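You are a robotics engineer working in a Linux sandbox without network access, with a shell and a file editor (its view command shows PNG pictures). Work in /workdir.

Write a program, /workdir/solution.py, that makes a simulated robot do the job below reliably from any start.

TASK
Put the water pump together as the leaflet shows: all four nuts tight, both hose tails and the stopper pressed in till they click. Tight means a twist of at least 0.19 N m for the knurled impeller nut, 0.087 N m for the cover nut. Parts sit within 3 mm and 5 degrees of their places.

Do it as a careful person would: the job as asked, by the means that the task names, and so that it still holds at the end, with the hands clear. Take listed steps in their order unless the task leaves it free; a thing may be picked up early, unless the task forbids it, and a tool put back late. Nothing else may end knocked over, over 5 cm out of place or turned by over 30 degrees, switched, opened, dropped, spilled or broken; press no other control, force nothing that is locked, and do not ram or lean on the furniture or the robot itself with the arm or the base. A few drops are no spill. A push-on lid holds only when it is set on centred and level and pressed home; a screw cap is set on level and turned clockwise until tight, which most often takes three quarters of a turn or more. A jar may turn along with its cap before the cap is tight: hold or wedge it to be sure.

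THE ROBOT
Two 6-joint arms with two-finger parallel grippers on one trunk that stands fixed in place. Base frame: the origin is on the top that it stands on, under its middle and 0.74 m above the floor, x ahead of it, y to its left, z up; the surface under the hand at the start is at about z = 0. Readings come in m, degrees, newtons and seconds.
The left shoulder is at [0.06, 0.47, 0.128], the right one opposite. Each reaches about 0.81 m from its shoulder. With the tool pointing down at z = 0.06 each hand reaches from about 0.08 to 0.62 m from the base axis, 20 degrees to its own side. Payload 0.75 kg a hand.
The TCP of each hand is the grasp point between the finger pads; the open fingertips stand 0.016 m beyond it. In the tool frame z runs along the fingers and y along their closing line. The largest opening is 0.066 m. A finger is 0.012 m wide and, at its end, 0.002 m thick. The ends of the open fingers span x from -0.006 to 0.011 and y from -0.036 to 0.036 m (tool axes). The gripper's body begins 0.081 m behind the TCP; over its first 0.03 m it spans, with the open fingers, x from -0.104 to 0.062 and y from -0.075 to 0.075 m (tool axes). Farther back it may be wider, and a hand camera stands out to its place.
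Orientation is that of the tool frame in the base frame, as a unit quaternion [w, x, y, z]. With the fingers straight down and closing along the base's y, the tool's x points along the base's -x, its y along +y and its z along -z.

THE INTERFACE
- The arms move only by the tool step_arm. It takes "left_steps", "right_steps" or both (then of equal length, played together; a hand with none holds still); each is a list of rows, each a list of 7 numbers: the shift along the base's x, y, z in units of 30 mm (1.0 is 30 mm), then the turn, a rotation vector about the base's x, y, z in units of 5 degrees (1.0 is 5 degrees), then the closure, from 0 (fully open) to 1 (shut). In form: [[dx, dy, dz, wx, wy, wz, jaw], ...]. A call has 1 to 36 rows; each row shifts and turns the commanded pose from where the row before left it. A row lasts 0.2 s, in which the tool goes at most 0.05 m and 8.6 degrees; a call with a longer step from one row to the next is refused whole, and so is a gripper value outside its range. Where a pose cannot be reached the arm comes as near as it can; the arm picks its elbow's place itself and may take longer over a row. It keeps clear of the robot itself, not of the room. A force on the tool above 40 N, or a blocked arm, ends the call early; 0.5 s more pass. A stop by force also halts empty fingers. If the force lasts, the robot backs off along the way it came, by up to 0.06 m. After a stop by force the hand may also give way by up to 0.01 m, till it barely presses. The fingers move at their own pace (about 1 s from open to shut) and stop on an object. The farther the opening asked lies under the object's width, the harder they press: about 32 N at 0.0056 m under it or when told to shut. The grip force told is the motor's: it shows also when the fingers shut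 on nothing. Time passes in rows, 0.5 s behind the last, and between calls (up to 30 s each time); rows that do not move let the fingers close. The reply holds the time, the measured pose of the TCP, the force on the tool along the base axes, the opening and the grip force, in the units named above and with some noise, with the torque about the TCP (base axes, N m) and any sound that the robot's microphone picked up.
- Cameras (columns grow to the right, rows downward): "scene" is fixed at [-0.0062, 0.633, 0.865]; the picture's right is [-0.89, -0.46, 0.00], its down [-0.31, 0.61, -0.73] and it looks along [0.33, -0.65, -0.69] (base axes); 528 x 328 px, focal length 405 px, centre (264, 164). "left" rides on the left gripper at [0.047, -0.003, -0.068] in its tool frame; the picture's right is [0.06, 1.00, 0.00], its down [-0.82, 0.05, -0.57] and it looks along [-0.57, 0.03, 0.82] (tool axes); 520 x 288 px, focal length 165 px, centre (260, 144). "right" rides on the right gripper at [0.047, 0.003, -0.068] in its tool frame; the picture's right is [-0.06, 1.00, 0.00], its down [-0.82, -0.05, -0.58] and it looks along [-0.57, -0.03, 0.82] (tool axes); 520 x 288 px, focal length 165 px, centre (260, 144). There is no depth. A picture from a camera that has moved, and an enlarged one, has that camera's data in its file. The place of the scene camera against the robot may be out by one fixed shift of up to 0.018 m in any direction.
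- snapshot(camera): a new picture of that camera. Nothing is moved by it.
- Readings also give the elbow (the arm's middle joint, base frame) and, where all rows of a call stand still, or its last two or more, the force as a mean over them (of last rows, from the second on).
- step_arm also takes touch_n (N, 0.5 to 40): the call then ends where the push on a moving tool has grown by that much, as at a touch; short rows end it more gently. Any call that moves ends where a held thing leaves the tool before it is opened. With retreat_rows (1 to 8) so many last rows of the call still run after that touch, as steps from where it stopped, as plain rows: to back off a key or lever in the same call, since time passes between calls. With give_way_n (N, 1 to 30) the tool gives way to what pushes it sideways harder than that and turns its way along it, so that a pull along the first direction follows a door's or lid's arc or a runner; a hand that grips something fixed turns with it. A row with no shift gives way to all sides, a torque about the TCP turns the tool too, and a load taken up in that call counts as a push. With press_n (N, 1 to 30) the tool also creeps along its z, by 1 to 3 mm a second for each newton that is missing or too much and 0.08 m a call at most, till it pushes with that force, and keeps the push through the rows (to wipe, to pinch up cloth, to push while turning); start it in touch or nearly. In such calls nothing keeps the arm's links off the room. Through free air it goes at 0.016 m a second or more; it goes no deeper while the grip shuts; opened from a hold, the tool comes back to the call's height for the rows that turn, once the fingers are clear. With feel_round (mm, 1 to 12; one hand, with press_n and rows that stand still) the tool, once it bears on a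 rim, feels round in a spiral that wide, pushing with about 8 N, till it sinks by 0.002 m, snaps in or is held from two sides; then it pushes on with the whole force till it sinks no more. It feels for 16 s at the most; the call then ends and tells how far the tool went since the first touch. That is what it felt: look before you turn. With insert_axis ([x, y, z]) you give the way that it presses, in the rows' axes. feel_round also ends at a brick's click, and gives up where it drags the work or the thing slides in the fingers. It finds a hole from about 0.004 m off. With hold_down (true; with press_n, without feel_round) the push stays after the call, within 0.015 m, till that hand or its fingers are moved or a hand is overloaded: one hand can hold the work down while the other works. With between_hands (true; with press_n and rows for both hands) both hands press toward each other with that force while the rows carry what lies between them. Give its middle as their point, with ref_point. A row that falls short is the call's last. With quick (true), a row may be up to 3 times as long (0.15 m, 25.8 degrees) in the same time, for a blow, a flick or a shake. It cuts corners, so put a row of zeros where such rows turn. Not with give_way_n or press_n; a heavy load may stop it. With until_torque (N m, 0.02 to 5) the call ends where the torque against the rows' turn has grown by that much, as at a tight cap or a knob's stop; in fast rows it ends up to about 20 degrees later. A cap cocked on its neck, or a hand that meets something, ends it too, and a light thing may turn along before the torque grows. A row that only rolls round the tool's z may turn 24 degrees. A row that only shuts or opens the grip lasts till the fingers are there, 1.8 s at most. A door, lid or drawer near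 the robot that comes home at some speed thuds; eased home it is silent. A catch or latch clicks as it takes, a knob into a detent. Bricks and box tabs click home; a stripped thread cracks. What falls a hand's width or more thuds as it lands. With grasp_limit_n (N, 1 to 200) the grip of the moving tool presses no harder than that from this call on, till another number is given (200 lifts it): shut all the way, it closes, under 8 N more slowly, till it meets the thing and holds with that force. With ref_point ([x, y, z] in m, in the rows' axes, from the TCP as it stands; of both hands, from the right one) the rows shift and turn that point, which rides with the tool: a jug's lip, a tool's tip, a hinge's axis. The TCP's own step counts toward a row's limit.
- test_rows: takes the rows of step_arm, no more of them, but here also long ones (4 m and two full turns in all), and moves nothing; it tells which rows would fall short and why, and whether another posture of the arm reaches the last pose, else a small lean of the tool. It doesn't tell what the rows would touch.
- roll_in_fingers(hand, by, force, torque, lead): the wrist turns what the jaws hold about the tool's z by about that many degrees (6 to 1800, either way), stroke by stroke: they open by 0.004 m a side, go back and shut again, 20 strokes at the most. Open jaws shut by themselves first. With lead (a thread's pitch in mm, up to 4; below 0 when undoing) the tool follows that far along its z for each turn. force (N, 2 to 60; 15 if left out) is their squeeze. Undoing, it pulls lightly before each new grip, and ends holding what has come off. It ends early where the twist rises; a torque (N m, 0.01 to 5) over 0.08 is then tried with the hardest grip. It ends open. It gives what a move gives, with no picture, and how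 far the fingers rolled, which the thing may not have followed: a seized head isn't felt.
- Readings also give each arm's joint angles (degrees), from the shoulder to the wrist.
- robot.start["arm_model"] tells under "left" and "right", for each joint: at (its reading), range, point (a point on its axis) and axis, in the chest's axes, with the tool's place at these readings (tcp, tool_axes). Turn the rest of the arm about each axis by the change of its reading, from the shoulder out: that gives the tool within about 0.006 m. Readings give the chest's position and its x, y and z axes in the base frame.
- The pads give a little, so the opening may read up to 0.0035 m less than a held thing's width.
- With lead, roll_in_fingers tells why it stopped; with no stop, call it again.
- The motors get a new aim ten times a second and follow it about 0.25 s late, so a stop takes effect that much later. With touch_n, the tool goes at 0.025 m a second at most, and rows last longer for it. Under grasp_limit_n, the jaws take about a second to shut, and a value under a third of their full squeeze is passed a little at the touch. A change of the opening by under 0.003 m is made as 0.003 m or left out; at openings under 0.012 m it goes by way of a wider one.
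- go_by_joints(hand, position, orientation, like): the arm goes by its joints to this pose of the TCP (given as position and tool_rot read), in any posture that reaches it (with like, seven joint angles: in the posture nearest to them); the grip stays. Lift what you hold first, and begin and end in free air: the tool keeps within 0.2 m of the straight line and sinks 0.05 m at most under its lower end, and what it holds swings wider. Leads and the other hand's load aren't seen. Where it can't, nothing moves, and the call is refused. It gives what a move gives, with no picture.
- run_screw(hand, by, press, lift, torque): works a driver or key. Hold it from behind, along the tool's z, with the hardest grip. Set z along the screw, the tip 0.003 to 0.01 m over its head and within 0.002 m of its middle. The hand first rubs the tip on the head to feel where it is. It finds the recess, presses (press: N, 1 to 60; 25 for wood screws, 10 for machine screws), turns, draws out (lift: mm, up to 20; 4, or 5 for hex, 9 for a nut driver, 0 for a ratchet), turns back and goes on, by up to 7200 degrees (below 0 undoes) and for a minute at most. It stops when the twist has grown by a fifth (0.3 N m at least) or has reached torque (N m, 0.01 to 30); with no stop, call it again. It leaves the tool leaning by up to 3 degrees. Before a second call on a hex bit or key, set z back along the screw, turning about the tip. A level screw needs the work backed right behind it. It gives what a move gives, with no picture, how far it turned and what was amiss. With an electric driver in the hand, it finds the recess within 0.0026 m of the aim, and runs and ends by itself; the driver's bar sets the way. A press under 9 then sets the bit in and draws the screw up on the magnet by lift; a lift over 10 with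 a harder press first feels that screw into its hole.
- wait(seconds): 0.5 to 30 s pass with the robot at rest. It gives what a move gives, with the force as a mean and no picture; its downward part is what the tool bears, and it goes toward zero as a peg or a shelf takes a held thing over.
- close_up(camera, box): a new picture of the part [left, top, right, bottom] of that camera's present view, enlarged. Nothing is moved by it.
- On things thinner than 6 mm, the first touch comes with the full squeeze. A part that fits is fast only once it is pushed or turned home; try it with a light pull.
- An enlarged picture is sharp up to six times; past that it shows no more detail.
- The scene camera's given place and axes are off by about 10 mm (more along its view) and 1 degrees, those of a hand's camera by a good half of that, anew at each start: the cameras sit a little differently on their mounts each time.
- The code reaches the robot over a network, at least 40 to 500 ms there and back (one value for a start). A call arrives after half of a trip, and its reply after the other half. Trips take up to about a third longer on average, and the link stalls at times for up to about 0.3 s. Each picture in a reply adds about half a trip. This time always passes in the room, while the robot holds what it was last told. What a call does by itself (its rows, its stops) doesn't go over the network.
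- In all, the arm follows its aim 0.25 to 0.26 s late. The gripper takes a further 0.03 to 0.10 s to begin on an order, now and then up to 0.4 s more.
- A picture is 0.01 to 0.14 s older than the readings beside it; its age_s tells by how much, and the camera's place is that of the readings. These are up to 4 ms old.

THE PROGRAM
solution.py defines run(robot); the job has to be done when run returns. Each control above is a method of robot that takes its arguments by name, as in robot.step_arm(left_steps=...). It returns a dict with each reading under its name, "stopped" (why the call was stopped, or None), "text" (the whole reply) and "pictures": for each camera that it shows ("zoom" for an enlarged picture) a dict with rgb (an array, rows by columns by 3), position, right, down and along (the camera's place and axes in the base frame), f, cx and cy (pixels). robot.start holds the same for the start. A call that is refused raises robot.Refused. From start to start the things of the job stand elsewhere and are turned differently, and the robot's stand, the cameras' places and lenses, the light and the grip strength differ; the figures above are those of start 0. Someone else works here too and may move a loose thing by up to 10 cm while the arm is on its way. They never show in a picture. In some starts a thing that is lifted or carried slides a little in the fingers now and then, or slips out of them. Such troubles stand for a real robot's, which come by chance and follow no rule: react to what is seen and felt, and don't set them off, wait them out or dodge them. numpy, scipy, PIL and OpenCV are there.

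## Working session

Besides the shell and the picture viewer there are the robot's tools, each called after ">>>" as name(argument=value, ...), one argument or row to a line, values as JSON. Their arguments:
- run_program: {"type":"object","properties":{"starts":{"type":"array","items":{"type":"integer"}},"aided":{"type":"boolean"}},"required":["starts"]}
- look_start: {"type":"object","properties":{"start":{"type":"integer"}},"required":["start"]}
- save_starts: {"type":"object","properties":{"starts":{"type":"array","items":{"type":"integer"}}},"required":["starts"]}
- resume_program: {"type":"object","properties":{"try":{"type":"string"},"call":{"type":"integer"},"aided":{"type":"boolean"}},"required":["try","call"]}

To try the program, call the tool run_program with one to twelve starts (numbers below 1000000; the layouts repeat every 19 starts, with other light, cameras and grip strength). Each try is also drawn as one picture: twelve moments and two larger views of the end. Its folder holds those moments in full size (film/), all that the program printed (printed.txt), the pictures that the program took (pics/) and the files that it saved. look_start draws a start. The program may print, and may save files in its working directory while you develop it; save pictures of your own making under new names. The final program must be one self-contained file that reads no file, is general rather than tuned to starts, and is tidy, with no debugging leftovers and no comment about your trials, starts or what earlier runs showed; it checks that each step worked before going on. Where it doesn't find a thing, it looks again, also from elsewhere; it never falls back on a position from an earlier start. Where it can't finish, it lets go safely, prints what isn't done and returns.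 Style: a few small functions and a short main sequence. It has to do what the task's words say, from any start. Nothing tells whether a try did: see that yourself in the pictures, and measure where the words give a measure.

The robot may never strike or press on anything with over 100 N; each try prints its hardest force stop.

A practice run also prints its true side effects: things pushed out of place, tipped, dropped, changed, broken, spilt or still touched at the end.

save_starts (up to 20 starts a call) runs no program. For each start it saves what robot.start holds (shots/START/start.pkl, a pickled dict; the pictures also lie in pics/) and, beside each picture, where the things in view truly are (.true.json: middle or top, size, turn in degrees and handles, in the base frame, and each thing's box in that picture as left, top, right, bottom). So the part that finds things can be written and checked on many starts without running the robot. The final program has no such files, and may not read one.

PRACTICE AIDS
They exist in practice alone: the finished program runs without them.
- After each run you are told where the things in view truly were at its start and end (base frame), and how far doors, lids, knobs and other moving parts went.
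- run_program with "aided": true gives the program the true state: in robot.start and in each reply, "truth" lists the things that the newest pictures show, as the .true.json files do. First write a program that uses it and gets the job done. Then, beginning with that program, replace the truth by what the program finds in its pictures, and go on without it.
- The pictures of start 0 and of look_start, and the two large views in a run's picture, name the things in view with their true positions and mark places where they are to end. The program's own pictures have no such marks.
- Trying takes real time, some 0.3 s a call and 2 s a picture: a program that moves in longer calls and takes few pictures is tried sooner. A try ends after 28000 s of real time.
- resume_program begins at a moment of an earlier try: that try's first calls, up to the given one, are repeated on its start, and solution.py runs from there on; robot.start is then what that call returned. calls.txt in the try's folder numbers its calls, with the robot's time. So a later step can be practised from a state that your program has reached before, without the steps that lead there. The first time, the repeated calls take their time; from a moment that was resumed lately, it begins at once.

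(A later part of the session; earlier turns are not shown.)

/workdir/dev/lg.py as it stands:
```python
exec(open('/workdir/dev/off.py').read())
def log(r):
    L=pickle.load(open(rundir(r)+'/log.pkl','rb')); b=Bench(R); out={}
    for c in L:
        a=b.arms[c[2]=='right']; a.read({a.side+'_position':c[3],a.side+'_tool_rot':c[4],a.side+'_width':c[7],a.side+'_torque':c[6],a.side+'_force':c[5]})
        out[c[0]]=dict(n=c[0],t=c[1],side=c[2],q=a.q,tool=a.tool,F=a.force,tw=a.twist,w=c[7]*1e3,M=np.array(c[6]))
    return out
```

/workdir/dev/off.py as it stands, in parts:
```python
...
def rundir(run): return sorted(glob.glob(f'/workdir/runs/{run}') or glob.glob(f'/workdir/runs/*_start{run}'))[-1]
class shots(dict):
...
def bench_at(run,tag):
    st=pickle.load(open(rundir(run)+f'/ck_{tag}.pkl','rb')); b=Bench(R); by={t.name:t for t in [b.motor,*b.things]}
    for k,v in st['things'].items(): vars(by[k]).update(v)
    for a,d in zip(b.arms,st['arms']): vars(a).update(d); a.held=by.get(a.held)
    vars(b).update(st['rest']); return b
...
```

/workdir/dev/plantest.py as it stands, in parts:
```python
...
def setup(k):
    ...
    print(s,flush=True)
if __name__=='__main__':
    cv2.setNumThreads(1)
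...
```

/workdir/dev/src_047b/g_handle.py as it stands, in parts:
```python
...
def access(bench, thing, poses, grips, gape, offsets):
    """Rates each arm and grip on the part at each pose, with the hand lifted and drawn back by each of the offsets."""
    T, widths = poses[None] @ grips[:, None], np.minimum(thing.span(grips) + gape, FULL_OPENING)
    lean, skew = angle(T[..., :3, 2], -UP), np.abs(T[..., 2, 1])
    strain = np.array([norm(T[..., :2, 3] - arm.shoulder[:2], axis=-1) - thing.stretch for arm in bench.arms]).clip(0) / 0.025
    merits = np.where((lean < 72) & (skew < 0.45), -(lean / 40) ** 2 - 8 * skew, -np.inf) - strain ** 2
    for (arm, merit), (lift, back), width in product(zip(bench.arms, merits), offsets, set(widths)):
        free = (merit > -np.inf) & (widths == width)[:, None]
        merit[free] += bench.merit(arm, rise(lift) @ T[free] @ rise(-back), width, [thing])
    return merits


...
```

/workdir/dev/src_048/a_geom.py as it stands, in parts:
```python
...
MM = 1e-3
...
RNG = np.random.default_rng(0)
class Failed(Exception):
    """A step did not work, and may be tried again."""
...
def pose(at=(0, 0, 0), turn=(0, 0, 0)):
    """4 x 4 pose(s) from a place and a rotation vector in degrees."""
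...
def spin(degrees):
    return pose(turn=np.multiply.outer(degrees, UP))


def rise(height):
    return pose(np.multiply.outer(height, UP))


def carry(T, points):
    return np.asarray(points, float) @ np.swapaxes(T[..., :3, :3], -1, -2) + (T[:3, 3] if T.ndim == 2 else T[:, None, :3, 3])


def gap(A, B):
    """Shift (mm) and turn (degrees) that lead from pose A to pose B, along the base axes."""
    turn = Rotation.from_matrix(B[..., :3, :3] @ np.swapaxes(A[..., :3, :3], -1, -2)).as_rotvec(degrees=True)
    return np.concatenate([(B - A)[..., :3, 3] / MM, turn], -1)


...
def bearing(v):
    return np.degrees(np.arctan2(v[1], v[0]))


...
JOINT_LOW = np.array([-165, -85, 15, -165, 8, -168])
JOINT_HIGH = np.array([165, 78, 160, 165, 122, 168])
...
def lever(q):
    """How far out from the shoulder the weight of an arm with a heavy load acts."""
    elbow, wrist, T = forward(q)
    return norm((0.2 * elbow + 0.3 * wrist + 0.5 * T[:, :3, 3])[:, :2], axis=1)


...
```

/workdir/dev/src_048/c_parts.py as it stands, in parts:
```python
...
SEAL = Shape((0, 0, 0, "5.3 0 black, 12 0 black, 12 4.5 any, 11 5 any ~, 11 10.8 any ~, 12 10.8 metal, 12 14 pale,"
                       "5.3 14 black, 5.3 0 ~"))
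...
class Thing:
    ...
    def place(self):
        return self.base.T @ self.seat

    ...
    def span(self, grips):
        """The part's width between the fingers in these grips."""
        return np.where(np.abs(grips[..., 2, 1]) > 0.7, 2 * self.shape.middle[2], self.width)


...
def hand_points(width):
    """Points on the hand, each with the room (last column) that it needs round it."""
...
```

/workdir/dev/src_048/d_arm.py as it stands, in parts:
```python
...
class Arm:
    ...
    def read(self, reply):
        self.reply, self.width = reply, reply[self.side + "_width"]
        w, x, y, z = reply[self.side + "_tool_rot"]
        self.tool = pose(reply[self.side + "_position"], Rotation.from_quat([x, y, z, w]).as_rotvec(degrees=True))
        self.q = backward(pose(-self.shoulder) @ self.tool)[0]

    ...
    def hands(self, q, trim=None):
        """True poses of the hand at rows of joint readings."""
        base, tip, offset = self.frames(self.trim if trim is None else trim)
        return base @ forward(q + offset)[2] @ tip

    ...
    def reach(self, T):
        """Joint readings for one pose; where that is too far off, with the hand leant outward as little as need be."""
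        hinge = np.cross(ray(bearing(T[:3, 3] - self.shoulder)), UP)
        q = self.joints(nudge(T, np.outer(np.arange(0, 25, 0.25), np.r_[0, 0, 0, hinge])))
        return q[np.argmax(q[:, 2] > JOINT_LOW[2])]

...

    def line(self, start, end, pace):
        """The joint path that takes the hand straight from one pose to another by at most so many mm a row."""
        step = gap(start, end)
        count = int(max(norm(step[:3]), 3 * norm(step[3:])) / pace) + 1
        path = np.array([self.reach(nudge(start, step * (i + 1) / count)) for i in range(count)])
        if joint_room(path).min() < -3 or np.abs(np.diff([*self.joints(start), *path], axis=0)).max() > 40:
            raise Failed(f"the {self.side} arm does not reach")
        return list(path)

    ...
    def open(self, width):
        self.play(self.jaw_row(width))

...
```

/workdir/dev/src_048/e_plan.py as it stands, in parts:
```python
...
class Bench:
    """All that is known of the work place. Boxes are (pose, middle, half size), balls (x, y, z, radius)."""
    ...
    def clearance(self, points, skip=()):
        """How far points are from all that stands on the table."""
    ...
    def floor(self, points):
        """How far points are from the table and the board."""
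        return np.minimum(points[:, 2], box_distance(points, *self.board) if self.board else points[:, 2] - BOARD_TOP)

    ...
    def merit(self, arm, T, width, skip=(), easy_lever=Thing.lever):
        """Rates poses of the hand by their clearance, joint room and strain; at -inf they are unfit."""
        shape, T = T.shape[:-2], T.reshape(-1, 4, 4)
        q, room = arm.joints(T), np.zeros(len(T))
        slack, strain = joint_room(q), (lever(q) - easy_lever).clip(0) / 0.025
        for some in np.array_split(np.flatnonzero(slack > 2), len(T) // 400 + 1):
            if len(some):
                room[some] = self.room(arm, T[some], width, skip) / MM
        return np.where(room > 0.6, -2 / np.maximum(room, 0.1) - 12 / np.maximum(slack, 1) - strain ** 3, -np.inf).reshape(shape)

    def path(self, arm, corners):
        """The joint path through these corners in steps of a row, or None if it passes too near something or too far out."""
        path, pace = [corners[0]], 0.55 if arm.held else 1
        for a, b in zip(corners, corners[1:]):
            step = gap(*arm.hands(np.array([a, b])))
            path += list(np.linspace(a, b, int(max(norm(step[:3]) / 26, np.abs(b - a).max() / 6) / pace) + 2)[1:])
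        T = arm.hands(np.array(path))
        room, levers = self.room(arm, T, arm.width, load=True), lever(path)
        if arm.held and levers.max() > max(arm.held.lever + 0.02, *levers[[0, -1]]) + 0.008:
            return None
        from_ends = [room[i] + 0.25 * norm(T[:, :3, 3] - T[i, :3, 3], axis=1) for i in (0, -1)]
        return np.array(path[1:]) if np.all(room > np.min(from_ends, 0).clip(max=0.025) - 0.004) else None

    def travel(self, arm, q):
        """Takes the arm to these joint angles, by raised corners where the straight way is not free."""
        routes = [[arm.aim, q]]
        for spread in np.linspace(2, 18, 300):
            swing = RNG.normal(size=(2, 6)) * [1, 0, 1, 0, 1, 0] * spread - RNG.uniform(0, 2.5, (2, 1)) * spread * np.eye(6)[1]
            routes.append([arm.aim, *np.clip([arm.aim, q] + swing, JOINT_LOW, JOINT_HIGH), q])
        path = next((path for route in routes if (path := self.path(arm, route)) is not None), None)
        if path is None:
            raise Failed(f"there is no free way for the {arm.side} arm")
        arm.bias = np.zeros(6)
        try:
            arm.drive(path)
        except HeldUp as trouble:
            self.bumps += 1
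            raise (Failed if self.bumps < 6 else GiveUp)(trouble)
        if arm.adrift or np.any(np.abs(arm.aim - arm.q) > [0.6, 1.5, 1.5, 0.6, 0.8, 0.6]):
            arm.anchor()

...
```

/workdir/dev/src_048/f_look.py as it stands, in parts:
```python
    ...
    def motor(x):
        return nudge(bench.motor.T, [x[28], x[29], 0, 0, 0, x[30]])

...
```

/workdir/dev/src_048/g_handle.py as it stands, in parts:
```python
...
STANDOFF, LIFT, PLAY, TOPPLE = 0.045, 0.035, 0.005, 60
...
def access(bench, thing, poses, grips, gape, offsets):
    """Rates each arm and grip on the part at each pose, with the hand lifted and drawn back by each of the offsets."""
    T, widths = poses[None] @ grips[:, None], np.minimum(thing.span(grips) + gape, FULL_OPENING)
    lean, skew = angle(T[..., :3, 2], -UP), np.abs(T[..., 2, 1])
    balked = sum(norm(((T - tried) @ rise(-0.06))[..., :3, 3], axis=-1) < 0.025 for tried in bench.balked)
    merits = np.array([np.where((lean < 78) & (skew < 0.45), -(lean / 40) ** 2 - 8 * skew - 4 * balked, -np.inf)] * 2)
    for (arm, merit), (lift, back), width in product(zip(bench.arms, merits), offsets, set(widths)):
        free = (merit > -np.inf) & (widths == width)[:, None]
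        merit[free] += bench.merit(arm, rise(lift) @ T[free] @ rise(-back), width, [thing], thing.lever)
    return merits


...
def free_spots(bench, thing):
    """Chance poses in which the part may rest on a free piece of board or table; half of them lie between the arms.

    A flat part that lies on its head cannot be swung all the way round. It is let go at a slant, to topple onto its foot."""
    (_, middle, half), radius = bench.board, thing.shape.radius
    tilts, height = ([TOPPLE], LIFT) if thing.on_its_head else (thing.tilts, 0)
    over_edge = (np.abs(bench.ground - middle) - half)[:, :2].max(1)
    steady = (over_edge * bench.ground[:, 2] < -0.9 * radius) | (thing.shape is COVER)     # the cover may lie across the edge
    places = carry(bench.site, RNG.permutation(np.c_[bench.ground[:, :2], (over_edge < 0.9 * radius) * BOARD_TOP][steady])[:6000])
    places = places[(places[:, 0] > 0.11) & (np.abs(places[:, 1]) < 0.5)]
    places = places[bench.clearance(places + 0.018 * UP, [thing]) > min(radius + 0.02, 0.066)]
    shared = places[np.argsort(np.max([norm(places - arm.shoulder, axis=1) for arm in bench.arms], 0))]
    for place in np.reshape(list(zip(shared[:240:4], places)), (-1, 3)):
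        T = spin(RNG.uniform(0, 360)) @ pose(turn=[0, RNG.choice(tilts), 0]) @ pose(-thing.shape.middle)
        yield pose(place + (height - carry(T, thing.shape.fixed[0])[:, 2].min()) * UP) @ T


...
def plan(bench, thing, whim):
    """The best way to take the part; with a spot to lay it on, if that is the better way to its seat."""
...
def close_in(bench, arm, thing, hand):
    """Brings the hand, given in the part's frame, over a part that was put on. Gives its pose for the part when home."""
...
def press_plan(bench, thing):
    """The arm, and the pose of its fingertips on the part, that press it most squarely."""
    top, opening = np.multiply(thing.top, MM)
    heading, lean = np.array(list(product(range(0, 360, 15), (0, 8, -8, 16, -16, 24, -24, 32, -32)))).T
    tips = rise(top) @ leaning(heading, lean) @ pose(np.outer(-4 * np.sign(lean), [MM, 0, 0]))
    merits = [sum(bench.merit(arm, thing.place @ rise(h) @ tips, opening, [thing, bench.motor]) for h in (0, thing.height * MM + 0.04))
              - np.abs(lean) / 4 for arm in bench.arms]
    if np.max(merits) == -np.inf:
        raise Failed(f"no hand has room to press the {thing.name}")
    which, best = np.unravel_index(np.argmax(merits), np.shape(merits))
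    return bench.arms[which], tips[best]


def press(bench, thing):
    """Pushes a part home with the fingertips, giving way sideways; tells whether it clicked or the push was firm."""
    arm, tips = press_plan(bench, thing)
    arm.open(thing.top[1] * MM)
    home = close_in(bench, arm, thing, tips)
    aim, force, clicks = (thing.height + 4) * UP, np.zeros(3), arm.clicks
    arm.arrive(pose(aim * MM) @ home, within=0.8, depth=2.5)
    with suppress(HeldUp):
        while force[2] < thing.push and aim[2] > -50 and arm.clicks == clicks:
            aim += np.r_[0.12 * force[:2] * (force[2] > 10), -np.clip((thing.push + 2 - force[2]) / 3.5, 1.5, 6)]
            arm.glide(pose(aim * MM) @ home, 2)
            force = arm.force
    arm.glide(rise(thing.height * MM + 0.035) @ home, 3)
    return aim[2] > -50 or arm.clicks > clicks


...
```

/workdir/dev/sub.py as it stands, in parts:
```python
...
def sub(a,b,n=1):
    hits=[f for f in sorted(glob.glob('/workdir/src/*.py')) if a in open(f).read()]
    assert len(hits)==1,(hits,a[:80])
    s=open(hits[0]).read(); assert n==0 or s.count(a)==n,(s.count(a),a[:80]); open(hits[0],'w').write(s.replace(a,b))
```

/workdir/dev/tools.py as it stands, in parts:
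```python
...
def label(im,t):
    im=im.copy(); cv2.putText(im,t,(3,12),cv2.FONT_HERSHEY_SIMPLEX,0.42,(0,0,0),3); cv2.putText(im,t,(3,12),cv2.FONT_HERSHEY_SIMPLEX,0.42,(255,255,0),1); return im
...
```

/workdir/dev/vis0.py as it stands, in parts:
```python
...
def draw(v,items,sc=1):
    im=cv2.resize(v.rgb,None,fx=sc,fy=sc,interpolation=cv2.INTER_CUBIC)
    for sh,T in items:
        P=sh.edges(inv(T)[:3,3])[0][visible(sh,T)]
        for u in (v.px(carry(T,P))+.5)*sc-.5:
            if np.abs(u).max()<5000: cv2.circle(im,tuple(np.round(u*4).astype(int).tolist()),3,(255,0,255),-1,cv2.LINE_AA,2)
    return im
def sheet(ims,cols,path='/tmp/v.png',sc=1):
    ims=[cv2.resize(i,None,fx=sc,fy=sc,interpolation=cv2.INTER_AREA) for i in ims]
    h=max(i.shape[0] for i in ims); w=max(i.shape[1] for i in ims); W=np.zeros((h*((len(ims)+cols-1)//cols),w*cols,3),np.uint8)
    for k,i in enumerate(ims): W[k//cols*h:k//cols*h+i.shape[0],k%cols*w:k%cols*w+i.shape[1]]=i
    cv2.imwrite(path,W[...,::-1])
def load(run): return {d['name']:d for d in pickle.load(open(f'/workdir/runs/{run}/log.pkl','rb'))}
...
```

```bash
cd /workdir && cat > /tmp/t10.py <<'E'
exec(open('/workdir/dev/off.py').read())
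import re
for run in ['048_start101','048_start93','048_start99','047_start93','047_start94','048_start87']:
    S=shots(run); L=open(rundir(run)+'/trace.txt').read().split('\n'); on=False; last=''; H=None
    calls={c[0]:c for c in pickle.load(open(rundir(run)+'/log.pkl','rb'))}
    print(run)
    for l in L:
        if '####' in l: on='shaft seal' in l
        if not on: continue
        n=int(l.split()[0])
        if 'inspect' in l: last='i'
        if 'press_plan' in l: last='p'
        if '= True' in l: F=np.array(calls[n-1][5]); print('   force in hand xy',np.round(F@H[:3,:3]*[1,1,0]-F[2]*H[2,:3]*[1,1,0],1),F)
        if 'see_on_seat' in l and '!!' not in l:
            s=S.get(n); T=s['fits']['SEAL'][0]
            if last=='p': H=s['hand']; print('  press: hand x z-comp %.2f'%H[2,0], 'heading of x %.0f'%bearing(H[:2,0]))
            elif H is not None: a=T[:3,2]*[1,1,0]; print('   then: z %.1f seal leans toward hand x,y: '%(T[2,3]*1e3-146),np.degrees(a@H[:3,:2]))
E
OMP_NUM_THREADS=1 python3 /tmp/t10.py
```

```text
048_start101
  press: hand x z-comp -0.14 heading of x -120
   force in hand xy [-3.1  1.8  0. ] [ 0.   3.6 34.2]
   then: z 17.8 seal leans toward hand x,y:  [-8.26  0.12]
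  press: hand x z-comp -0.14 heading of x -119
   force in hand xy [-3.4  0.6  0. ] [ 1.2  3.3 34.7]
   then: z 17.3 seal leans toward hand x,y:  [-7.38  0.04]
  press: hand x z-comp 0.14 heading of x -104
   force in hand xy [0.  0.1 0. ] [-0.1  0.  35.1]
   then: z -0.6 seal leans toward hand x,y:  [1.35 0.4 ]
048_start93
  press: hand x z-comp -0.14 heading of x -120
   force in hand xy [-2.   0.6  0. ] [ 0.5  2.1 33.1]
   then: z 18.4 seal leans toward hand x,y:  [-7.8  -0.53]
  press: hand x z-comp -0.14 heading of x -120
   force in hand xy [-0.4 -0.8  0. ] [ 0.9  0.  33. ]
   then: z 16.9 seal leans toward hand x,y:  [-6.5 -0.6]
  press: hand x z-comp -0.00 heading of x -104
   force in hand xy [ 2.6 -2.1  0. ] [ 1.4 -3.  34.6]
   then: z -0.7 seal leans toward hand x,y:  [0.63 0.19]
048_start99
  press: hand x z-comp -0.27 heading of x 120
   force in hand xy [-2.5 -0.7  0. ] [ 0.7 -2.6 33.2]
   then: z 18.0 seal leans toward hand x,y:  [-6.94  0.8 ]
  press: hand x z-comp -0.28 heading of x 120
   force in hand xy [ 0.  -0.2  0. ] [-0.2 -0.1 33.4]
   then: z 16.6 seal leans toward hand x,y:  [-5.91  0.78]
  press: hand x z-comp -0.28 heading of x 120
   force in hand xy [-8.2  0.4  0. ] [ 4.6 -7.2  8.2]
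   then: z 15.9 seal leans toward hand x,y:  [-4.89  0.87]
  press: hand x z-comp -0.28 heading of x 120
   force in hand xy [-0.1 -0.2  0. ] [-0.1 -0.2 35. ]
   then: z 13.7 seal leans toward hand x,y:  [-4.05  0.78]
  press: hand x z-comp -0.28 heading of x 120
   force in hand xy [-7.8 -0.2  0. ] [ 3.9 -7.1  4.7]
   then: z 0.4 seal leans toward hand x,y:  [-2.63  0.37]
  press: hand x z-comp 0.14 heading of x -90
   force in hand xy [-4.6  0.2  0. ] [-0.2  4.6 39.3]
   then: z -0.6 seal leans toward hand x,y:  [0.44 0.78]
047_start93
  press: hand x z-comp -0.14 heading of x -120
   force in hand xy [-2.4 -0.4  0. ] [ 1.5  1.9 33.8]
   then: z 0.0 seal leans toward hand x,y:  [-2.75 -0.81]
047_start94
  press: hand x z-comp -0.14 heading of x -120
   force in hand xy [-0.4 -0.5  0. ] [ 0.6  0.1 34.6]
   then: z 0.6 seal leans toward hand x,y:  [ 0.1  -0.11]
048_start87
  press: hand x z-comp -0.14 heading of x 106
   force in hand xy [5.2 0.  0. ] [-1.4  5.1 34.2]
   then: z -0.3 seal leans toward hand x,y:  [0.64 0.45]
```

```bash
cd /workdir && cat > /tmp/e1.py <<'E'
exec(open('/workdir/dev/sub.py').read())
s=open('/workdir/src/e_plan.py').read()
a=s.index('    def path(self, arm, corners):'); b=s.index('        arm.bias = np.zeros(6)\n        try:')
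s=s[:a]+'''    def passable(self, arm, a, b, ends, margin):
        """Whether the arm keeps this margin between two postures, or less near the ends of its way, and bears its load."""
        path = np.r_[ends, arm.steps(a, b, 0.5)]
        T, levers = arm.hands(path), lever(path)
        if arm.held and levers.max() > max(arm.held.lever + 0.02, *levers[:2]) + 0.008:
            return False
        room = self.room(arm, T, arm.width, load=True)
        return np.all(room > (room[:2] + 10 * margin * cdist(T[:, :3, 3], T[:2, :3, 3])).min(1).clip(max=margin) - 0.004)

    def route(self, arm, q):
        """The corners of a free way to these joint angles. Branches grow upward from both ends till two can be joined."""
        ends, trees = np.array([arm.aim, q]), ([[arm.aim]], [[q]])
        for tries in range(500):
            margin, spread = np.interp(tries, [100, 400], [0.025, 0.011]), min(2 + tries / 6, 16)
            if self.passable(arm, trees[0][-1][-1], trees[1][-1][-1], ends, margin):
                return trees[0][-1] + trees[1][-1][::-1]
            for tree in trees:
                branch = tree[int(len(tree) * RNG.random() ** 4)]
                swing = RNG.normal(size=6) * [1, 0, 1, 0.5, 1, 2] * RNG.random() - RNG.uniform(0, 2.5) * np.eye(6)[1]
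                corner = np.clip(branch[-1] + spread * swing, JOINT_LOW, JOINT_HIGH)
                if self.passable(arm, branch[-1], corner, ends, margin):
                    tree.append([*branch, corner])
        self.balked += list(arm.hands(ends))
        raise Failed(f"there is no free way for the {arm.side} arm")

    def travel(self, arm, q):
        """Takes the arm to these joint angles."""
        corners = self.route(arm, q)
        path = np.concatenate([arm.steps(a, b, 0.55 if arm.held else 1) for a, b in zip(corners, corners[1:])])
'''+s[b:]
open('/workdir/src/e_plan.py','w').write(s)
sub('''    def line(self, start, end, pace):''','''    def steps(self, a, b, pace):
        """The straight joint path from one posture to another, in steps of a row at this share of the full pace."""
        way = norm(gap(*self.hands(np.array([a, b])))[:3])
        return np.linspace(a, b, int(max(way / 26, np.abs(b - a).max() / 6) / pace) + 2)[1:]

    def line(self, start, end, pace):''')
sub('pose(np.outer(-4 * np.sign(lean), [MM, 0, 0]))','pose(np.outer(-2 * np.sign(lean), [MM, 0, 0]))')
sub('''    """Pushes a part home with the fingertips, giving way sideways; tells whether it clicked or the push was firm."""
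''','''    """Pushes a part home with the fingertips, giving way sideways; tells whether it clicked or the push was firm.

    A seal that has jammed askew on the shaft is pushed on its high side."""
''')
sub('''    home = close_in(bench, arm, thing, tips)
''','''    high_side = -0.012 * thing.T[:3, 2] * [1, 1, 0] * (thing.shape is SEAL and thing.height < 20)
    home = pose(high_side) @ close_in(bench, arm, thing, tips)
''')
sub('''    tilts, height = ([TOPPLE], LIFT) if thing.on_its_head else (thing.tilts, 0)
''','')
sub('''        T = spin(RNG.uniform(0, 360)) @ pose(turn=[0, RNG.choice(tilts), 0]) @ pose(-thing.shape.middle)
        yield pose(place + (height - carry''','''        tilt = RNG.choice([TOPPLE, TOPPLE, 180] if thing.on_its_head else thing.tilts)
        T = spin(RNG.uniform(0, 360)) @ pose(turn=[0, tilt, 0]) @ pose(-thing.shape.middle)
        yield pose(place + (LIFT * (tilt == TOPPLE) - carry''')
E
python3 /tmp/e1.py; cat dev/sub.py
cat > dev/routetest.py <<'E'
src=open('/workdir/dev/plantest.py').read().split('def job')[0]; exec(src)
def job(k):
    b=setup(k); s='%2d '%k; N=[0]; ps=Bench.passable
    def cnt(*a): N[0]+=1; return ps(*a)
    b.passable=lambda *a: cnt(b,*a)
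    def go(arm,q):
        N[0]=0
        try: c=b.route(arm,q); L=sum(len(arm.steps(x,y,1)) for x,y in zip(c,c[1:]))/len(arm.steps(c[0],c[-1],1)); r='' if N[0]<60 and L<2 else f'{N[0]//3}c{len(c)}x{L:.1f}'
        except Failed: r='NOWAY'
        arm.aim=q; return r+','
    for a in b.arms: a.aim=np.array([np.copysign(12,a.shoulder[1]),-22,92,0,95,0])
    for th in b.things:
        if th.T is not None:
          try:
            for leg in range(4):
                a,ap,g,op,spot=plan(b,th,0); a.width=min(op,.066)
                s+=go(a,a.reach(th.T@ap@rise(-STANDOFF))); a.held,a.hold,a.width=th,inv(g),th.span(g); a.aim=a.reach(rise(LIFT)@th.T@g)
                s+=go(a,a.reach((th.place@rise((th.entry+30)*MM) if spot is None else rise(LIFT)@spot)@g)); a.held=None
                th.T=th.place if spot is None else spot; a.width+=.007
                s+=go(a,np.array([np.copysign(12,a.shoulder[1]),-22,92,0,95,0]))
                if spot is None: break
          except Failed as e: s+='FAIL'
        s+='|'; th.T=th.place; th.mounted=True
    print(s.replace(',,,',''),flush=True)
if __name__=='__main__':
    cv2.setNumThreads(1)
    from multiprocessing import Pool
    Pool(2).map(job,[int(a) for a in sys.argv[1:]] or range(19),1)
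E
time OMP_NUM_THREADS=1 python3 dev/routetest.py
```

```text
import glob
def sub(a,b,n=1):
    hits=[f for f in sorted(glob.glob('/workdir/src/*.py')) if a in open(f).read()]
    assert len(hits)==1,(hits,a[:80])
    s=open(hits[0]).read(); assert n==0 or s.count(a)==n,(s.count(a),a[:80]); open(hits[0],'w').write(s.replace(a,b))
 1 ||||||,23c7x1.6,,||||36c6x1.4|||
 2 ,23c6x2.2,,|,23c9x2.1,,||||||||20c5x1.4|||27c9x1.7,20c7x1.4,,|
 0 ||||||,13c7x2.0,,|,32c6x1.9,,||33c8x1.9,27c6x1.7,,||,43c6x2.1,,|,21c6x2.1,,|
 3 |||||||||||,17c6x2.1,,||
 4 |||||||,20c8x1.7,,||||24c5x1.3,,29c4x1.3,||
 5 ,21c5x2.2,,|||||,18c5x2.1,,||||||,40c10x2.1,33c8x1.6,||
 6 |||||||,58c5x1.3,,||||,22c8x2.5,,|60c4x1.7,133c6x4.2,,|
 7 |||||||,32c7x1.9,23c5x1.3,|21c5x1.2||20c5x1.3,23c7x1.9,,|||
 9 |22c4x1.4|||||||,31c8x2.0,,|28c5x1.6,44c6x1.9,,||||
 8 |||||||,21c7x1.7,,||||||
10 ||||||,24c7x1.3,,||||,22c9x1.8,,|||
11 ||||||||76c5x1.7,142c4x2.2,,|||||
12 |,37c8x1.7,,||,39c5x1.4,,40c8x1.6|||,29c6x1.8,,||||34c7x1.4,67c6x2.422c7x1.7,,|||
14 |||||,33c5x1.4,,||,21c8x2.2,,||||,30c9x2.5,,||
13 |||||,399c5x2.1,28c5x1.2,,201c5x2.2,,||,46c6x2.3,,||||||
15 |||||||||||,19c8x2.2,,32c4x1.4,21c5x1.9,,||
16 |||||||,24c5x1.9,,|||,29c7x1.6,,|||
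17 |,31c7x1.6,,|,3c6x2.2,,||||||,26c8x2.1,,|||25c5x1.3,23c8x2.2,,||
18 |||||||||||||
real	3m51.160s
user	7m17.322s
sys	0m0.786s
```

```bash
cd /workdir && cat > /tmp/e2.py <<'E'
exec(open('/workdir/dev/sub.py').read())
sub('''        for tries in range(500):
            margin, spread = np.interp(tries, [100, 400], [0.025, 0.011])''','''        for tries in range(800):
            margin, spread = np.interp(tries, [100, 300, 700], [0.025, 0.013, 0.008])''')
sub('''    balked = sum(norm(((T - tried) @ rise(-0.06))[..., :3, 3], axis=-1) < 0.025 for tried in bench.balked)
''','')
sub(' - 8 * skew - 4 * balked, ',' - 8 * skew, ')
sub('''        """Rates poses of the hand by their clearance, joint room and strain; at -inf they are unfit."""''','''        """Rates poses of the hand by their clearance, joint room, strain and earlier failures; at -inf they are unfit."""''')
sub('''        return np.where(room > 0.6, -2 / np.maximum(room, 0.1) - 12 / np.maximum(slack, 1) - strain ** 3, -np.inf).reshape(shape)''',
'''        balked = sum(norm(((T - tried) @ rise(-0.06))[:, :3, 3], axis=1) < 0.025 for tried in self.balked)
        cost = 2 / np.maximum(room, 0.1) + 12 / np.maximum(slack, 1) + strain ** 3 + 4 * balked
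        return np.where(room > 0.6, -cost, -np.inf).reshape(shape)''')
E
python3 /tmp/e2.py; W=150; export W; dev/tr 95 846 960 'come_clear|examine|recognise' | head -50; echo; dev/tr 101 1075 1175 'come_clear|examine|recognise' | head -50
```

```text
 846 sight r motor 16 0.88 [0 -0.2 0 0 0] 
 847 see_on_seat r cover nut 2 0.80 [0.5 0.3 -0.4 0.2 0.2] true[2 -2 1] tilt 180/0
 847 CK 8 t 1985.1 real 2361
 847 #### cover nut 3
 847 plan cover nut 3 0 left lean 44/45 tip [0 0 11] open 24 RELAY [236.7 3.1 12]
 847 pick cover nut 3
 852 sight l cover nut 3 24 0.76 [0 -0.5 0.4 -0.2 0.3] true[0 -2 0] tilt 90/89
 853 arrive l [-1.1 0.1 0.6] x1
 854 sight l cover nut 3 24 0.71 [0.2 -0.1 -0.1 -0.1 0.2] true[0 -2 0] tilt 90/89
 879 !! arrive Failed('the left hand does not get to its place')
 884 sweep [281.9 17.8 16.6]
 889 plan cover nut 3 0.333 left lean 44/45 tip [0 0 11] open 24 RELAY [218.6 -32.2 12]
 889 pick cover nut 3
 893 sight l cover nut 3 24 0.79 [-0.4 -0.6 0.9 0.4 1.3] true[0 -2 0] tilt 90/89
 895 arrive l [-0.1 -0.7 -0.3] x2
 896 sight l cover nut 3 24 0.72 [0.2 0.1 0.2 0.7 0.9] true[0 -2 0] tilt 90/89
 921 !! arrive Failed('the left hand does not get to its place')
 926 sweep [281.8 17.9 16.8]
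 932 plan cover nut 3 0.667 left lean 1/0 tip [2 0 11] open 24 RELAY [310.7 171 17.1]
 932 pick cover nut 3
 936 sight l cover nut 3 24 0.80 [-0.2 0.4 0.1 0.1 0.7] true[0 -3 1] tilt 90/89
 937 arrive l [1.6 -0.3 2.7] x1
 938 sight l cover nut 3 24 0.75 [0 0.2 0.4 0.3 0.4] true[0 -3 1] tilt 90/89
 942 arrive l [0.2 -0.4 0.6] x4
 943 shut l 200 10.5
 945 sight l cover nut 3 24 0.85 [-0.6 0.6 0.7 -0.3 -0.2] true[0 -3 0] tilt 90/90
 945 set_down l
 949 arrive l [0.9 -1.1 0.1] x1
 951 touch_down l 4.87 27.4/2 27.3/9
 951 release l
 954 plan cover nut 3 0.667 right lean 46/45 tip [0 0 11] open 24
 954 pick cover nut 3
 959 sight r cover nut 3 24 0.36 [-4.7 -1.7 -0.6 3.2 -47.3] true[6 0 0] tilt 90/89
 960 sight r cover nut 3 72 0.81 [-5.1 1.4 -2.1 -0.7 -0.6] true[6 -3 2] tilt 90/89

1076 sight l cover 24 0.74 [0.1 -0.4 -0.1 0 0] true[-3 1 0] tilt 0/0
1077 sight l motor 16 0.66 [0 0.3 0 0 0] 
1078 see_on_seat l cover nut 2 0.65 [-0.3 -0.2 0.8 0.2 0.5] true[-1 0 0] tilt 180/0
1078 CK 8 t 2395.7 real 2939
1078 #### cover nut 3
1078 plan cover nut 3 0 right lean 44/45 tip [0 0 11] open 24
1078 pick cover nut 3
1085 sight r cover nut 3 24 0.78 [0.8 0.7 -0.3 0.1 -0.5] true[-3 0 1] tilt 90/90
1086 arrive r [0.9 -0.6 0.4] x1
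1087 sight r cover nut 3 24 0.80 [-0.1 -0.4 0.5 0 0.1] true[-2 0 1] tilt 90/89
1093 STOP step_arm stopped in row 10 (right hand): the force on the tool passed its limit at 42 N (the readings are from after the stop); the commande
1093 !! play HeldUp('the right arm was held up')
1098 sweep [127.5 -215.3 4.2]
1108 plan cover nut 3 0.333 right lean 30/60 tip [0 0 11] open 24
1108 pick cover nut 3
1112 sight r cover nut 3 24 0.80 [-1.4 -1.3 0 0.7 0.2] true[0 1 1] tilt 90/90
1113 arrive r [0 1 0.6] x1
1114 sight r cover nut 3 24 0.80 [0.1 0 0.4 0.7 0.2] true[0 1 1] tilt 90/90
1116 arrive r [-0.3 0.4 0.5] x2
1117 shut r 200 10.4
1119 sight r cover nut 3 24 0.78 [0.3 -0.3 0.6 0.8 -0.1] true[-1 1 0] tilt 90/89
1119 put_on r cover nut 3
1119 line_up r cover nut 3
1121 DROP cover nut 3 [225.2 -188 81.7]
1121 !! travel Failed('dropped')
1127 sweep [223 -188.5 81.4]
1137 plan cover nut 3 0.667 right lean 38/45 tip [1.4 0 9.6] open 24
1137 pick cover nut 3
1141 sight r cover nut 3 24 0.77 [-1.3 -2.1 1.9 -0.9 6.3] true[-1 1 2] tilt 90/89
1142 arrive r [-1.7 -0.3 0.2] x1
1143 sight r cover nut 3 24 0.78 [0.1 -0.2 0.3 0.6 0.7] true[-1 1 1] tilt 90/90
1152 !! arrive Failed('the right hand does not get to its place')
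1157 sweep [255 -169 15.7]
1167 plan cover nut 3 1 right lean 45/45 tip [0 0 11] open 24
1167 pick cover nut 3
1172 sight r cover nut 3 24 0.76 [1 0.1 0.2 0.1 0.1] true[-3 0 1] tilt 90/89
1173 arrive r [0.4 -2.5 -1.1] x1
1174 sight r cover nut 3 24 0.78 [-0.2 0.1 0.3 0.2 0.1] true[-3 0 1] tilt 90/89
```

```bash
cd /workdir && cat /tmp/t5.py; OMP_NUM_THREADS=1 python3 /tmp/t5.py 95 853 860;  OMP_NUM_THREADS=1 python3 /tmp/t5.py 101 1086 1094; OMP_NUM_THREADS=1 python3 /tmp/t5.py 101 1142 1150; W=150 dev/tr 102 1150 1190 | head -20;  W=150 dev/tr 97 380 425 | head -20; cat dev/pics.py
```

```text
exec(open('/workdir/dev/lg.py').read())
import sys
L=log(sys.argv[1])
for n in range(int(sys.argv[2]),int(sys.argv[3])+1):
    if n in L: c=L[n]; print(n,c['side'][0],np.round(carry(c['tool'],[.0025,0,.016])*1e3,1),np.round(c['q']).astype(int),np.round(c['F']).astype(int),'%.1f'%c['w'])
853 l [294.8  29.1  26.8] [-44  43  82 -52  61 -66] [ 5 -5 -2] 23.4
855 l [291.6  21.6  16.9] [-45  44  82 -53  59 -66] [1 4 7] 23.4
856 l [292.4  18.9  18.8] [-45  44  82 -55  58 -65] [ 4  5 13] 23.4
857 l [290.4  19.6  18.3] [-46  44  83 -55  58 -65] [ 2  6 16] 23.4
858 l [291.3  18.5  18.2] [-46  44  82 -55  58 -65] [ 6  3 16] 23.4
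859 l [290.5  18.2  18.3] [-46  44  82 -55  58 -65] [ 1  7 17] 23.4
860 l [290.4  17.7  18.2] [-46  44  82 -55  57 -65] [ 7  1 20] 23.4
1086 r [ 112.8 -215.6   19.7] [114  16 132 -55  59 -36] [ 2 -2 -2] 23.0
1088 r [ 124.8 -213.5    7.6] [112  18 133 -59  56 -34] [-8 -1  5] 23.4
1089 r [ 127.4 -210.2    8.1] [111  18 133 -60  56 -32] [ 0 -1  2] 23.0
1090 r [ 125.7 -214.4    7.4] [111  18 133 -58  56 -33] [-9 -6 14] 24.1
1091 r [ 126.4 -213.5    7.8] [111  18 133 -59  56 -33] [-10  -6  14] 24.1
1092 r [ 125.9 -214.     7.7] [112  18 134 -59  56 -33] [-15  -8  14] 24.5
1093 r [ 124.8 -214.8    7.5] [112  18 134 -59  56 -33] [-2 -2  3] 23.4
1094 l [275.3 515.2 304.6] [ 12 -22  92   0  95   0] [ 0  0 -2] 65.9
1142 r [ 270.8 -166.7   29.5] [ 44  50  68  19 102  28] [ 2  3 -1] 23.4
1144 r [ 256.1 -168.1   23.4] [45 49 72 20 99 27] [-8 -6  3] 23.4
1145 r [ 257.4 -168.1   21.3] [45 49 73 19 98 27] [-4 -1 11] 23.4
1146 r [ 254.4 -168.2   20.7] [45 48 73 20 98 27] [-11  -5  14] 23.4
1147 r [ 256.8 -168.    20. ] [45 48 73 19 98 27] [-6 -1 16] 23.4
1148 r [ 253.3 -168.3   20.1] [46 49 73 20 98 27] [-13  -5  16] 23.4
1149 r [ 254.9 -169.8   19.9] [45 49 73 19 99 27] [-14  -4  18] 23.4
1150 r [ 255.  -170.3   19.7] [45 49 73 19 99 27] [-12  -2  16] 23.4
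1160 = True 3 3 2 6 2 3 0 3 5 2 3 -1 6 0 -5
1161 = True z 230 212 178 178 178 178 178 178 179 179 179 179 179 179 179 179 179 179 178 178
1161 inspect cover nut 3
1165 sight r cover 24 0.79 [0.5 0.5 0.1 0 0] true[7 -1 0] tilt 0/0
1166 sight r motor 16 0.79 [-0.1 0 0 0 0] 
1167 see_on_seat r cover nut 3 0.85 [0.3 0.8 0.2 0 -0.1] true[6 -1 1] tilt 0/0
1167 CK 9 t 2939.3 real 3514
1167 #### stopper
1167 plan stopper 0 right lean 45/45 tip [1.4 0 21.6] open 26
1167 pick stopper
1171 sight r stopper 24 0.93 [0.3 -0.1 -0.3 0 0.9] true[6 0 0] tilt 90/90
1173 arrive r [-1.7 -0.8 -3.3] x2
1174 sight r stopper 24 0.92 [0 -0.2 -0.1 0 -0.1] true[6 0 1] tilt 90/90
1183 !! arrive Failed('the right hand does not get to its place')
1183 come_clear l
1185 come_clear r
1189 sweep [216.3 -178.9 18.4]
 381 arrive r [1.2 0.7 1.1] x1
 385 touch_down r 3.91 44.2/2 39.5/1 38.1/2 36.5/3
 385 release r
 388 plan shaft seal 0.333 right lean 45/45 tip [-1.4 0 5.6] open 36 RELAY [433.3 -386.7 12]
 388 pick shaft seal
 392 sight r shaft seal 24 0.58 [0.7 -5.8 2.2 -0.1 1] true[4 1 2] tilt 90/87
 393 arrive r [-0.1 -0.7 0.3] x1
 394 sight r shaft seal 24 0.59 [-0.2 -0.7 -0.2 -0.3 1.9] true[5 2 2] tilt 90/85
 419 !! arrive Failed('the right hand does not get to its place')
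 419 come_clear l
 421 come_clear r
 425 sweep [455.4 -374.6 21.3]
# usage: pics.py run cols scale n1 n2 ... (a-b ranges); suffix r = raw
import sys
exec(open('/workdir/dev/off.py').read())
S=shots(sys.argv[1]); ims=[]
for a in sys.argv[4:]:
    raw=a.endswith('r'); a=a.rstrip('r'); lo,hi=map(int,a.split('-')) if '-' in a else (int(a),int(a))
    for n in S:
        if lo<=n<=hi:
            v=S[n]; F=sorted(v.rec['fits'].items(),key=lambda f:-f[1][1])[:1]
            ims.append(label(draw(v,[] if raw else [(globals()[k],T) for k,(T,s) in F]),f"{n} {v.rec['side'][0]} {v.rec['tag']}"))
sheet(ims,int(sys.argv[2]),sc=float(sys.argv[3])); print(len(ims))
```

```bash
cd /workdir && cat > /tmp/t11.py <<'E'
import sys
exec(open('/workdir/dev/off.py').read())
ims=[]
for a in sys.argv[3:]:
    r,ns=a.split(':'); S=shots(r)
    for n in map(int,ns.split(',')):
        v=S[n]; F=sorted(v.rec['fits'].items(),key=lambda f:-f[1][1])[:1]
        ims.append(label(draw(v,[(globals()[k],T) for k,(T,s) in F]),f"{r}:{n} {v.rec['side'][0]} {v.rec['tag']}"))
sheet(ims,int(sys.argv[1]),sc=float(sys.argv[2]))
E
cp /tmp/t11.py dev/mpics.py; python3 dev/mpics.py 3 0.7 95:852 101:1085,1141 102:1171 97:392,394; OMP_NUM_THREADS=1 python3 /tmp/t5.py 102 1173 1183;  W=150 dev/tr 102 1189 1210 | grep -v recog
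```

```text
1173 r [ 244.1 -176.3   29.1] [42 42 84 26 91 29] [-2 -4  9] 25.9
1175 r [ 234.9 -174.4   24.1] [43 40 87 27 87 29] [ 1 -4 20] 25.9
1176 r [ 235.2 -173.9   21.1] [43 40 87 26 86 28] [ 3 -4 30] 25.9
1177 r [ 235.5 -173.    21.4] [43 40 87 27 86 28] [-2 -9 35] 25.9
1178 r [ 235.4 -172.3   21.7] [43 40 87 27 86 28] [ 2 -6 36] 25.9
1179 r [ 235.5 -172.1   20.8] [43 40 87 27 86 28] [ 2 -7 33] 25.9
1180 r [ 235.5 -171.9   21.1] [43 40 87 27 86 28] [ -2 -10  34] 25.9
1181 r [ 235.6 -171.6   20.7] [43 40 87 27 86 29] [ 1 -7 35] 25.9
1182 r [ 235.6 -171.    20.6] [43 40 87 27 86 28] [ 4 -3 35] 25.9
1183 r [ 235.8 -171.2   20.3] [43 40 87 27 86 28] [ 1 -6 34] 25.9
1189 sweep [216.3 -178.9 18.4]
1192 examine [217.6 -178.5] 391 5 0
1194 plan stopper 0.333 right lean 44/45 tip [-1.4 0 21.6] open 26
1194 pick stopper
1198 sight r stopper 24 0.90 [-0.7 -0.3 -0.3 0 1.1] true[6 0 1] tilt 90/90
1199 arrive r [0.6 1.1 1.7] x1
1200 sight r stopper 24 0.84 [0 -0.3 0.5 0 0] true[6 0 0] tilt 90/90
1205 arrive r [-0.6 -0.5 -1.1] x5
1206 shut r 200 12.5
1208 sight r stopper 24 0.85 [0.5 0.1 -0.5 0 -0.2] true[6 0 0] tilt 90/90
1208 put_on r stopper
1208 line_up r stopper
```

View /tmp/v.png

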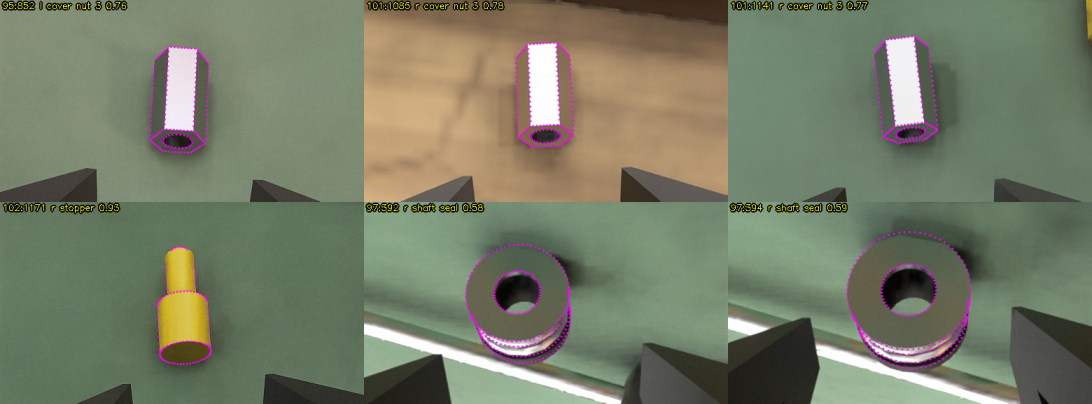

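```bash
cd /workdir && cat dev/lg.py; cat > /tmp/t12.py <<'E'
exec(open('/workdir/dev/lg.py').read())
for run,tag,n in [('102','9',1178),('102','9',1173),('101','8',1148),('101','8',1092),('95','8',859),('97','1',410)]:
    b=bench_at(run,tag); c=log(run)[n]; arm=b.arms[c['side']=='right']; T=arm.hands(c['q'])[0]; th=b.things[int(tag)]
    P=hand_points(c['w']*MM); W=carry(T,P[:,:3]); f=b.floor(W); cl=b.clearance(W,[th])
    print(run,n,'motor',b.motor.T[:3,3]*1e3,'hand',T[:3,3]*1e3,'z',T[:3,2],'x',T[:3,0],'F',c['F'])
    for nm,d in(('floor',f),('clear',cl)):
        for sel in (slice(0,108),slice(108,None)):
            i=d[sel].argmin(); print('   ',nm,'%.1f'%(d[sel][i]*1e3),P[sel][i,:3]*1e3,'at',W[sel][i]*1e3)
    print('   torque',c.get('M',c.keys()))
E
OMP_NUM_THREADS=1 python3 /tmp/t12.py; grep -i "driver" runs/048_start102/printed.txt | head
```

```text
exec(open('/workdir/dev/off.py').read())
def log(r):
    L=pickle.load(open(rundir(r)+'/log.pkl','rb')); b=Bench(R); out={}
    for c in L:
        a=b.arms[c[2]=='right']; a.read({a.side+'_position':c[3],a.side+'_tool_rot':c[4],a.side+'_width':c[7],a.side+'_torque':c[6],a.side+'_force':c[5]})
        out[c[0]]=dict(n=c[0],t=c[1],side=c[2],q=a.q,tool=a.tool,F=a.force,tw=a.twist,w=c[7]*1e3,M=np.array(c[6]))
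    return out
102 1178 motor [223.86   1.16 137.3 ] hand [ 230.   -173.37   26.78] z [-0.68  0.01 -0.73] x [-0.73 -0.05  0.68] F [ 1.6 -6.1 35.5]
    floor 10.8 [ -4.9 -14.7   0. ] at [ 233.99 -187.8    22.79]
    floor 25.2 [ -97.  -25. -106.] at [ 373.87 -194.84   37.21]
    clear 56.8 [-31.52  47.7  -75.  ] at [ 302.84 -125.15   62.32]
    clear 8.2 [ -97.   25. -106.] at [ 372.48 -144.91   39.44]
   torque [ 0.75 -5.3  -1.02]
102 1173 motor [223.86   1.16 137.3 ] hand [ 238.89 -177.33   34.4 ] z [-0.71 -0.01 -0.71] x [-0.71 -0.04  0.71] F [-1.9 -4.   8.7]
    floor 18.6 [ -4.9 -14.7   0. ] at [ 242.88 -191.82   30.64]
    floor 28.3 [ -97.  -25. -106.] at [ 383.25 -197.21   40.29]
    clear 59.2 [-31.52  47.7  -75.  ] at [ 312.44 -127.56   66.14]
    clear 2.2 [ -97.   25. -106.] at [ 381.43 -147.25   41.32]
   torque [ 0.32 -1.97 -0.24]
101 1148 motor [282.23   0.2  136.81] hand [ 253.16 -166.37   18.77] z [-0.67 -0.18 -0.72] x [-0.7  -0.18  0.69] F [-13.   -4.9  16.1]
    floor 3.3 [-4.9  13.45  0.  ] at [ 253.09 -152.48   15.29]
    floor 15.5 [ -97.   25. -106.] at [ 385.21 -105.08   27.49]
    clear 14.8 [-10.58  20.49 -16.  ] at [ 265.94 -141.71   22.81]
    clear 18.2 [  30.   75. -130.] at [299.98 -75.5  132.68]
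   torque [ 0.51 -2.77  0.22]
101 1092 motor [282.23   0.2  136.81] hand [ 124.21 -216.27    5.36] z [ 0.69  0.15 -0.71] x [0.69 0.15 0.71] F [-15.3  -8.3  14.3]
    floor 1.9 [-4.9 14.   0. ] at [ 123.79 -230.68    1.86]
    floor 11.4 [ -97.   25. -106.] at [ -10.79 -271.12   11.4 ]
    clear 70.0 [ -4.9  -12.25   0.  ] at [ 118.23 -205.02    1.92]
    clear 51.2 [ -38.   75. -130.] at [  23.91 -314.9    70.02]
   torque [-0.41 -0.35 -0.3 ]
95 859 motor [ 327.88 -147.37  136.76] hand [288.35  19.14  21.68] z [-0.41 -0.58 -0.71] x [-0.43 -0.57  0.7 ] F [ 0.9  6.6 16.8]
    floor 6.0 [-4.9  13.45  0.  ] at [279.56  29.83  18.02]
    floor 16.2 [ -97.   25. -106.] at [352.45 149.98  28.23]
    clear 19.7 [-24.42 -37.65 -55.  ] at [351.51  42.55  44.08]
    clear 11.1 [ -97.   25. -106.] at [352.45 149.98  28.23]
   torque [ 2.28 -1.52  0.28]
97 410 motor [ 325.95 -151.17  137.11] hand [ 455.64 -374.18   19.52] z [ 0.67 -0.12 -0.73] x [-0.73 -0.25 -0.63] F [-2.6  1.9 13.2]
    floor -0.6 [ 4.9  19.35  0.  ] at [ 450.07 -356.8    11.44]
    floor 21.7 [ 60.  22. -79.] at [ 356.32 -358.03   33.68]
    clear 13.4 [ 20.42  52.35 -75.  ] at [ 384.98 -319.58   47.95]
    clear 18.6 [ 30.  75. -97.] at [ 360.87 -297.44   52.14]
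   torque [ 0.06  0.06 -0.06]
```

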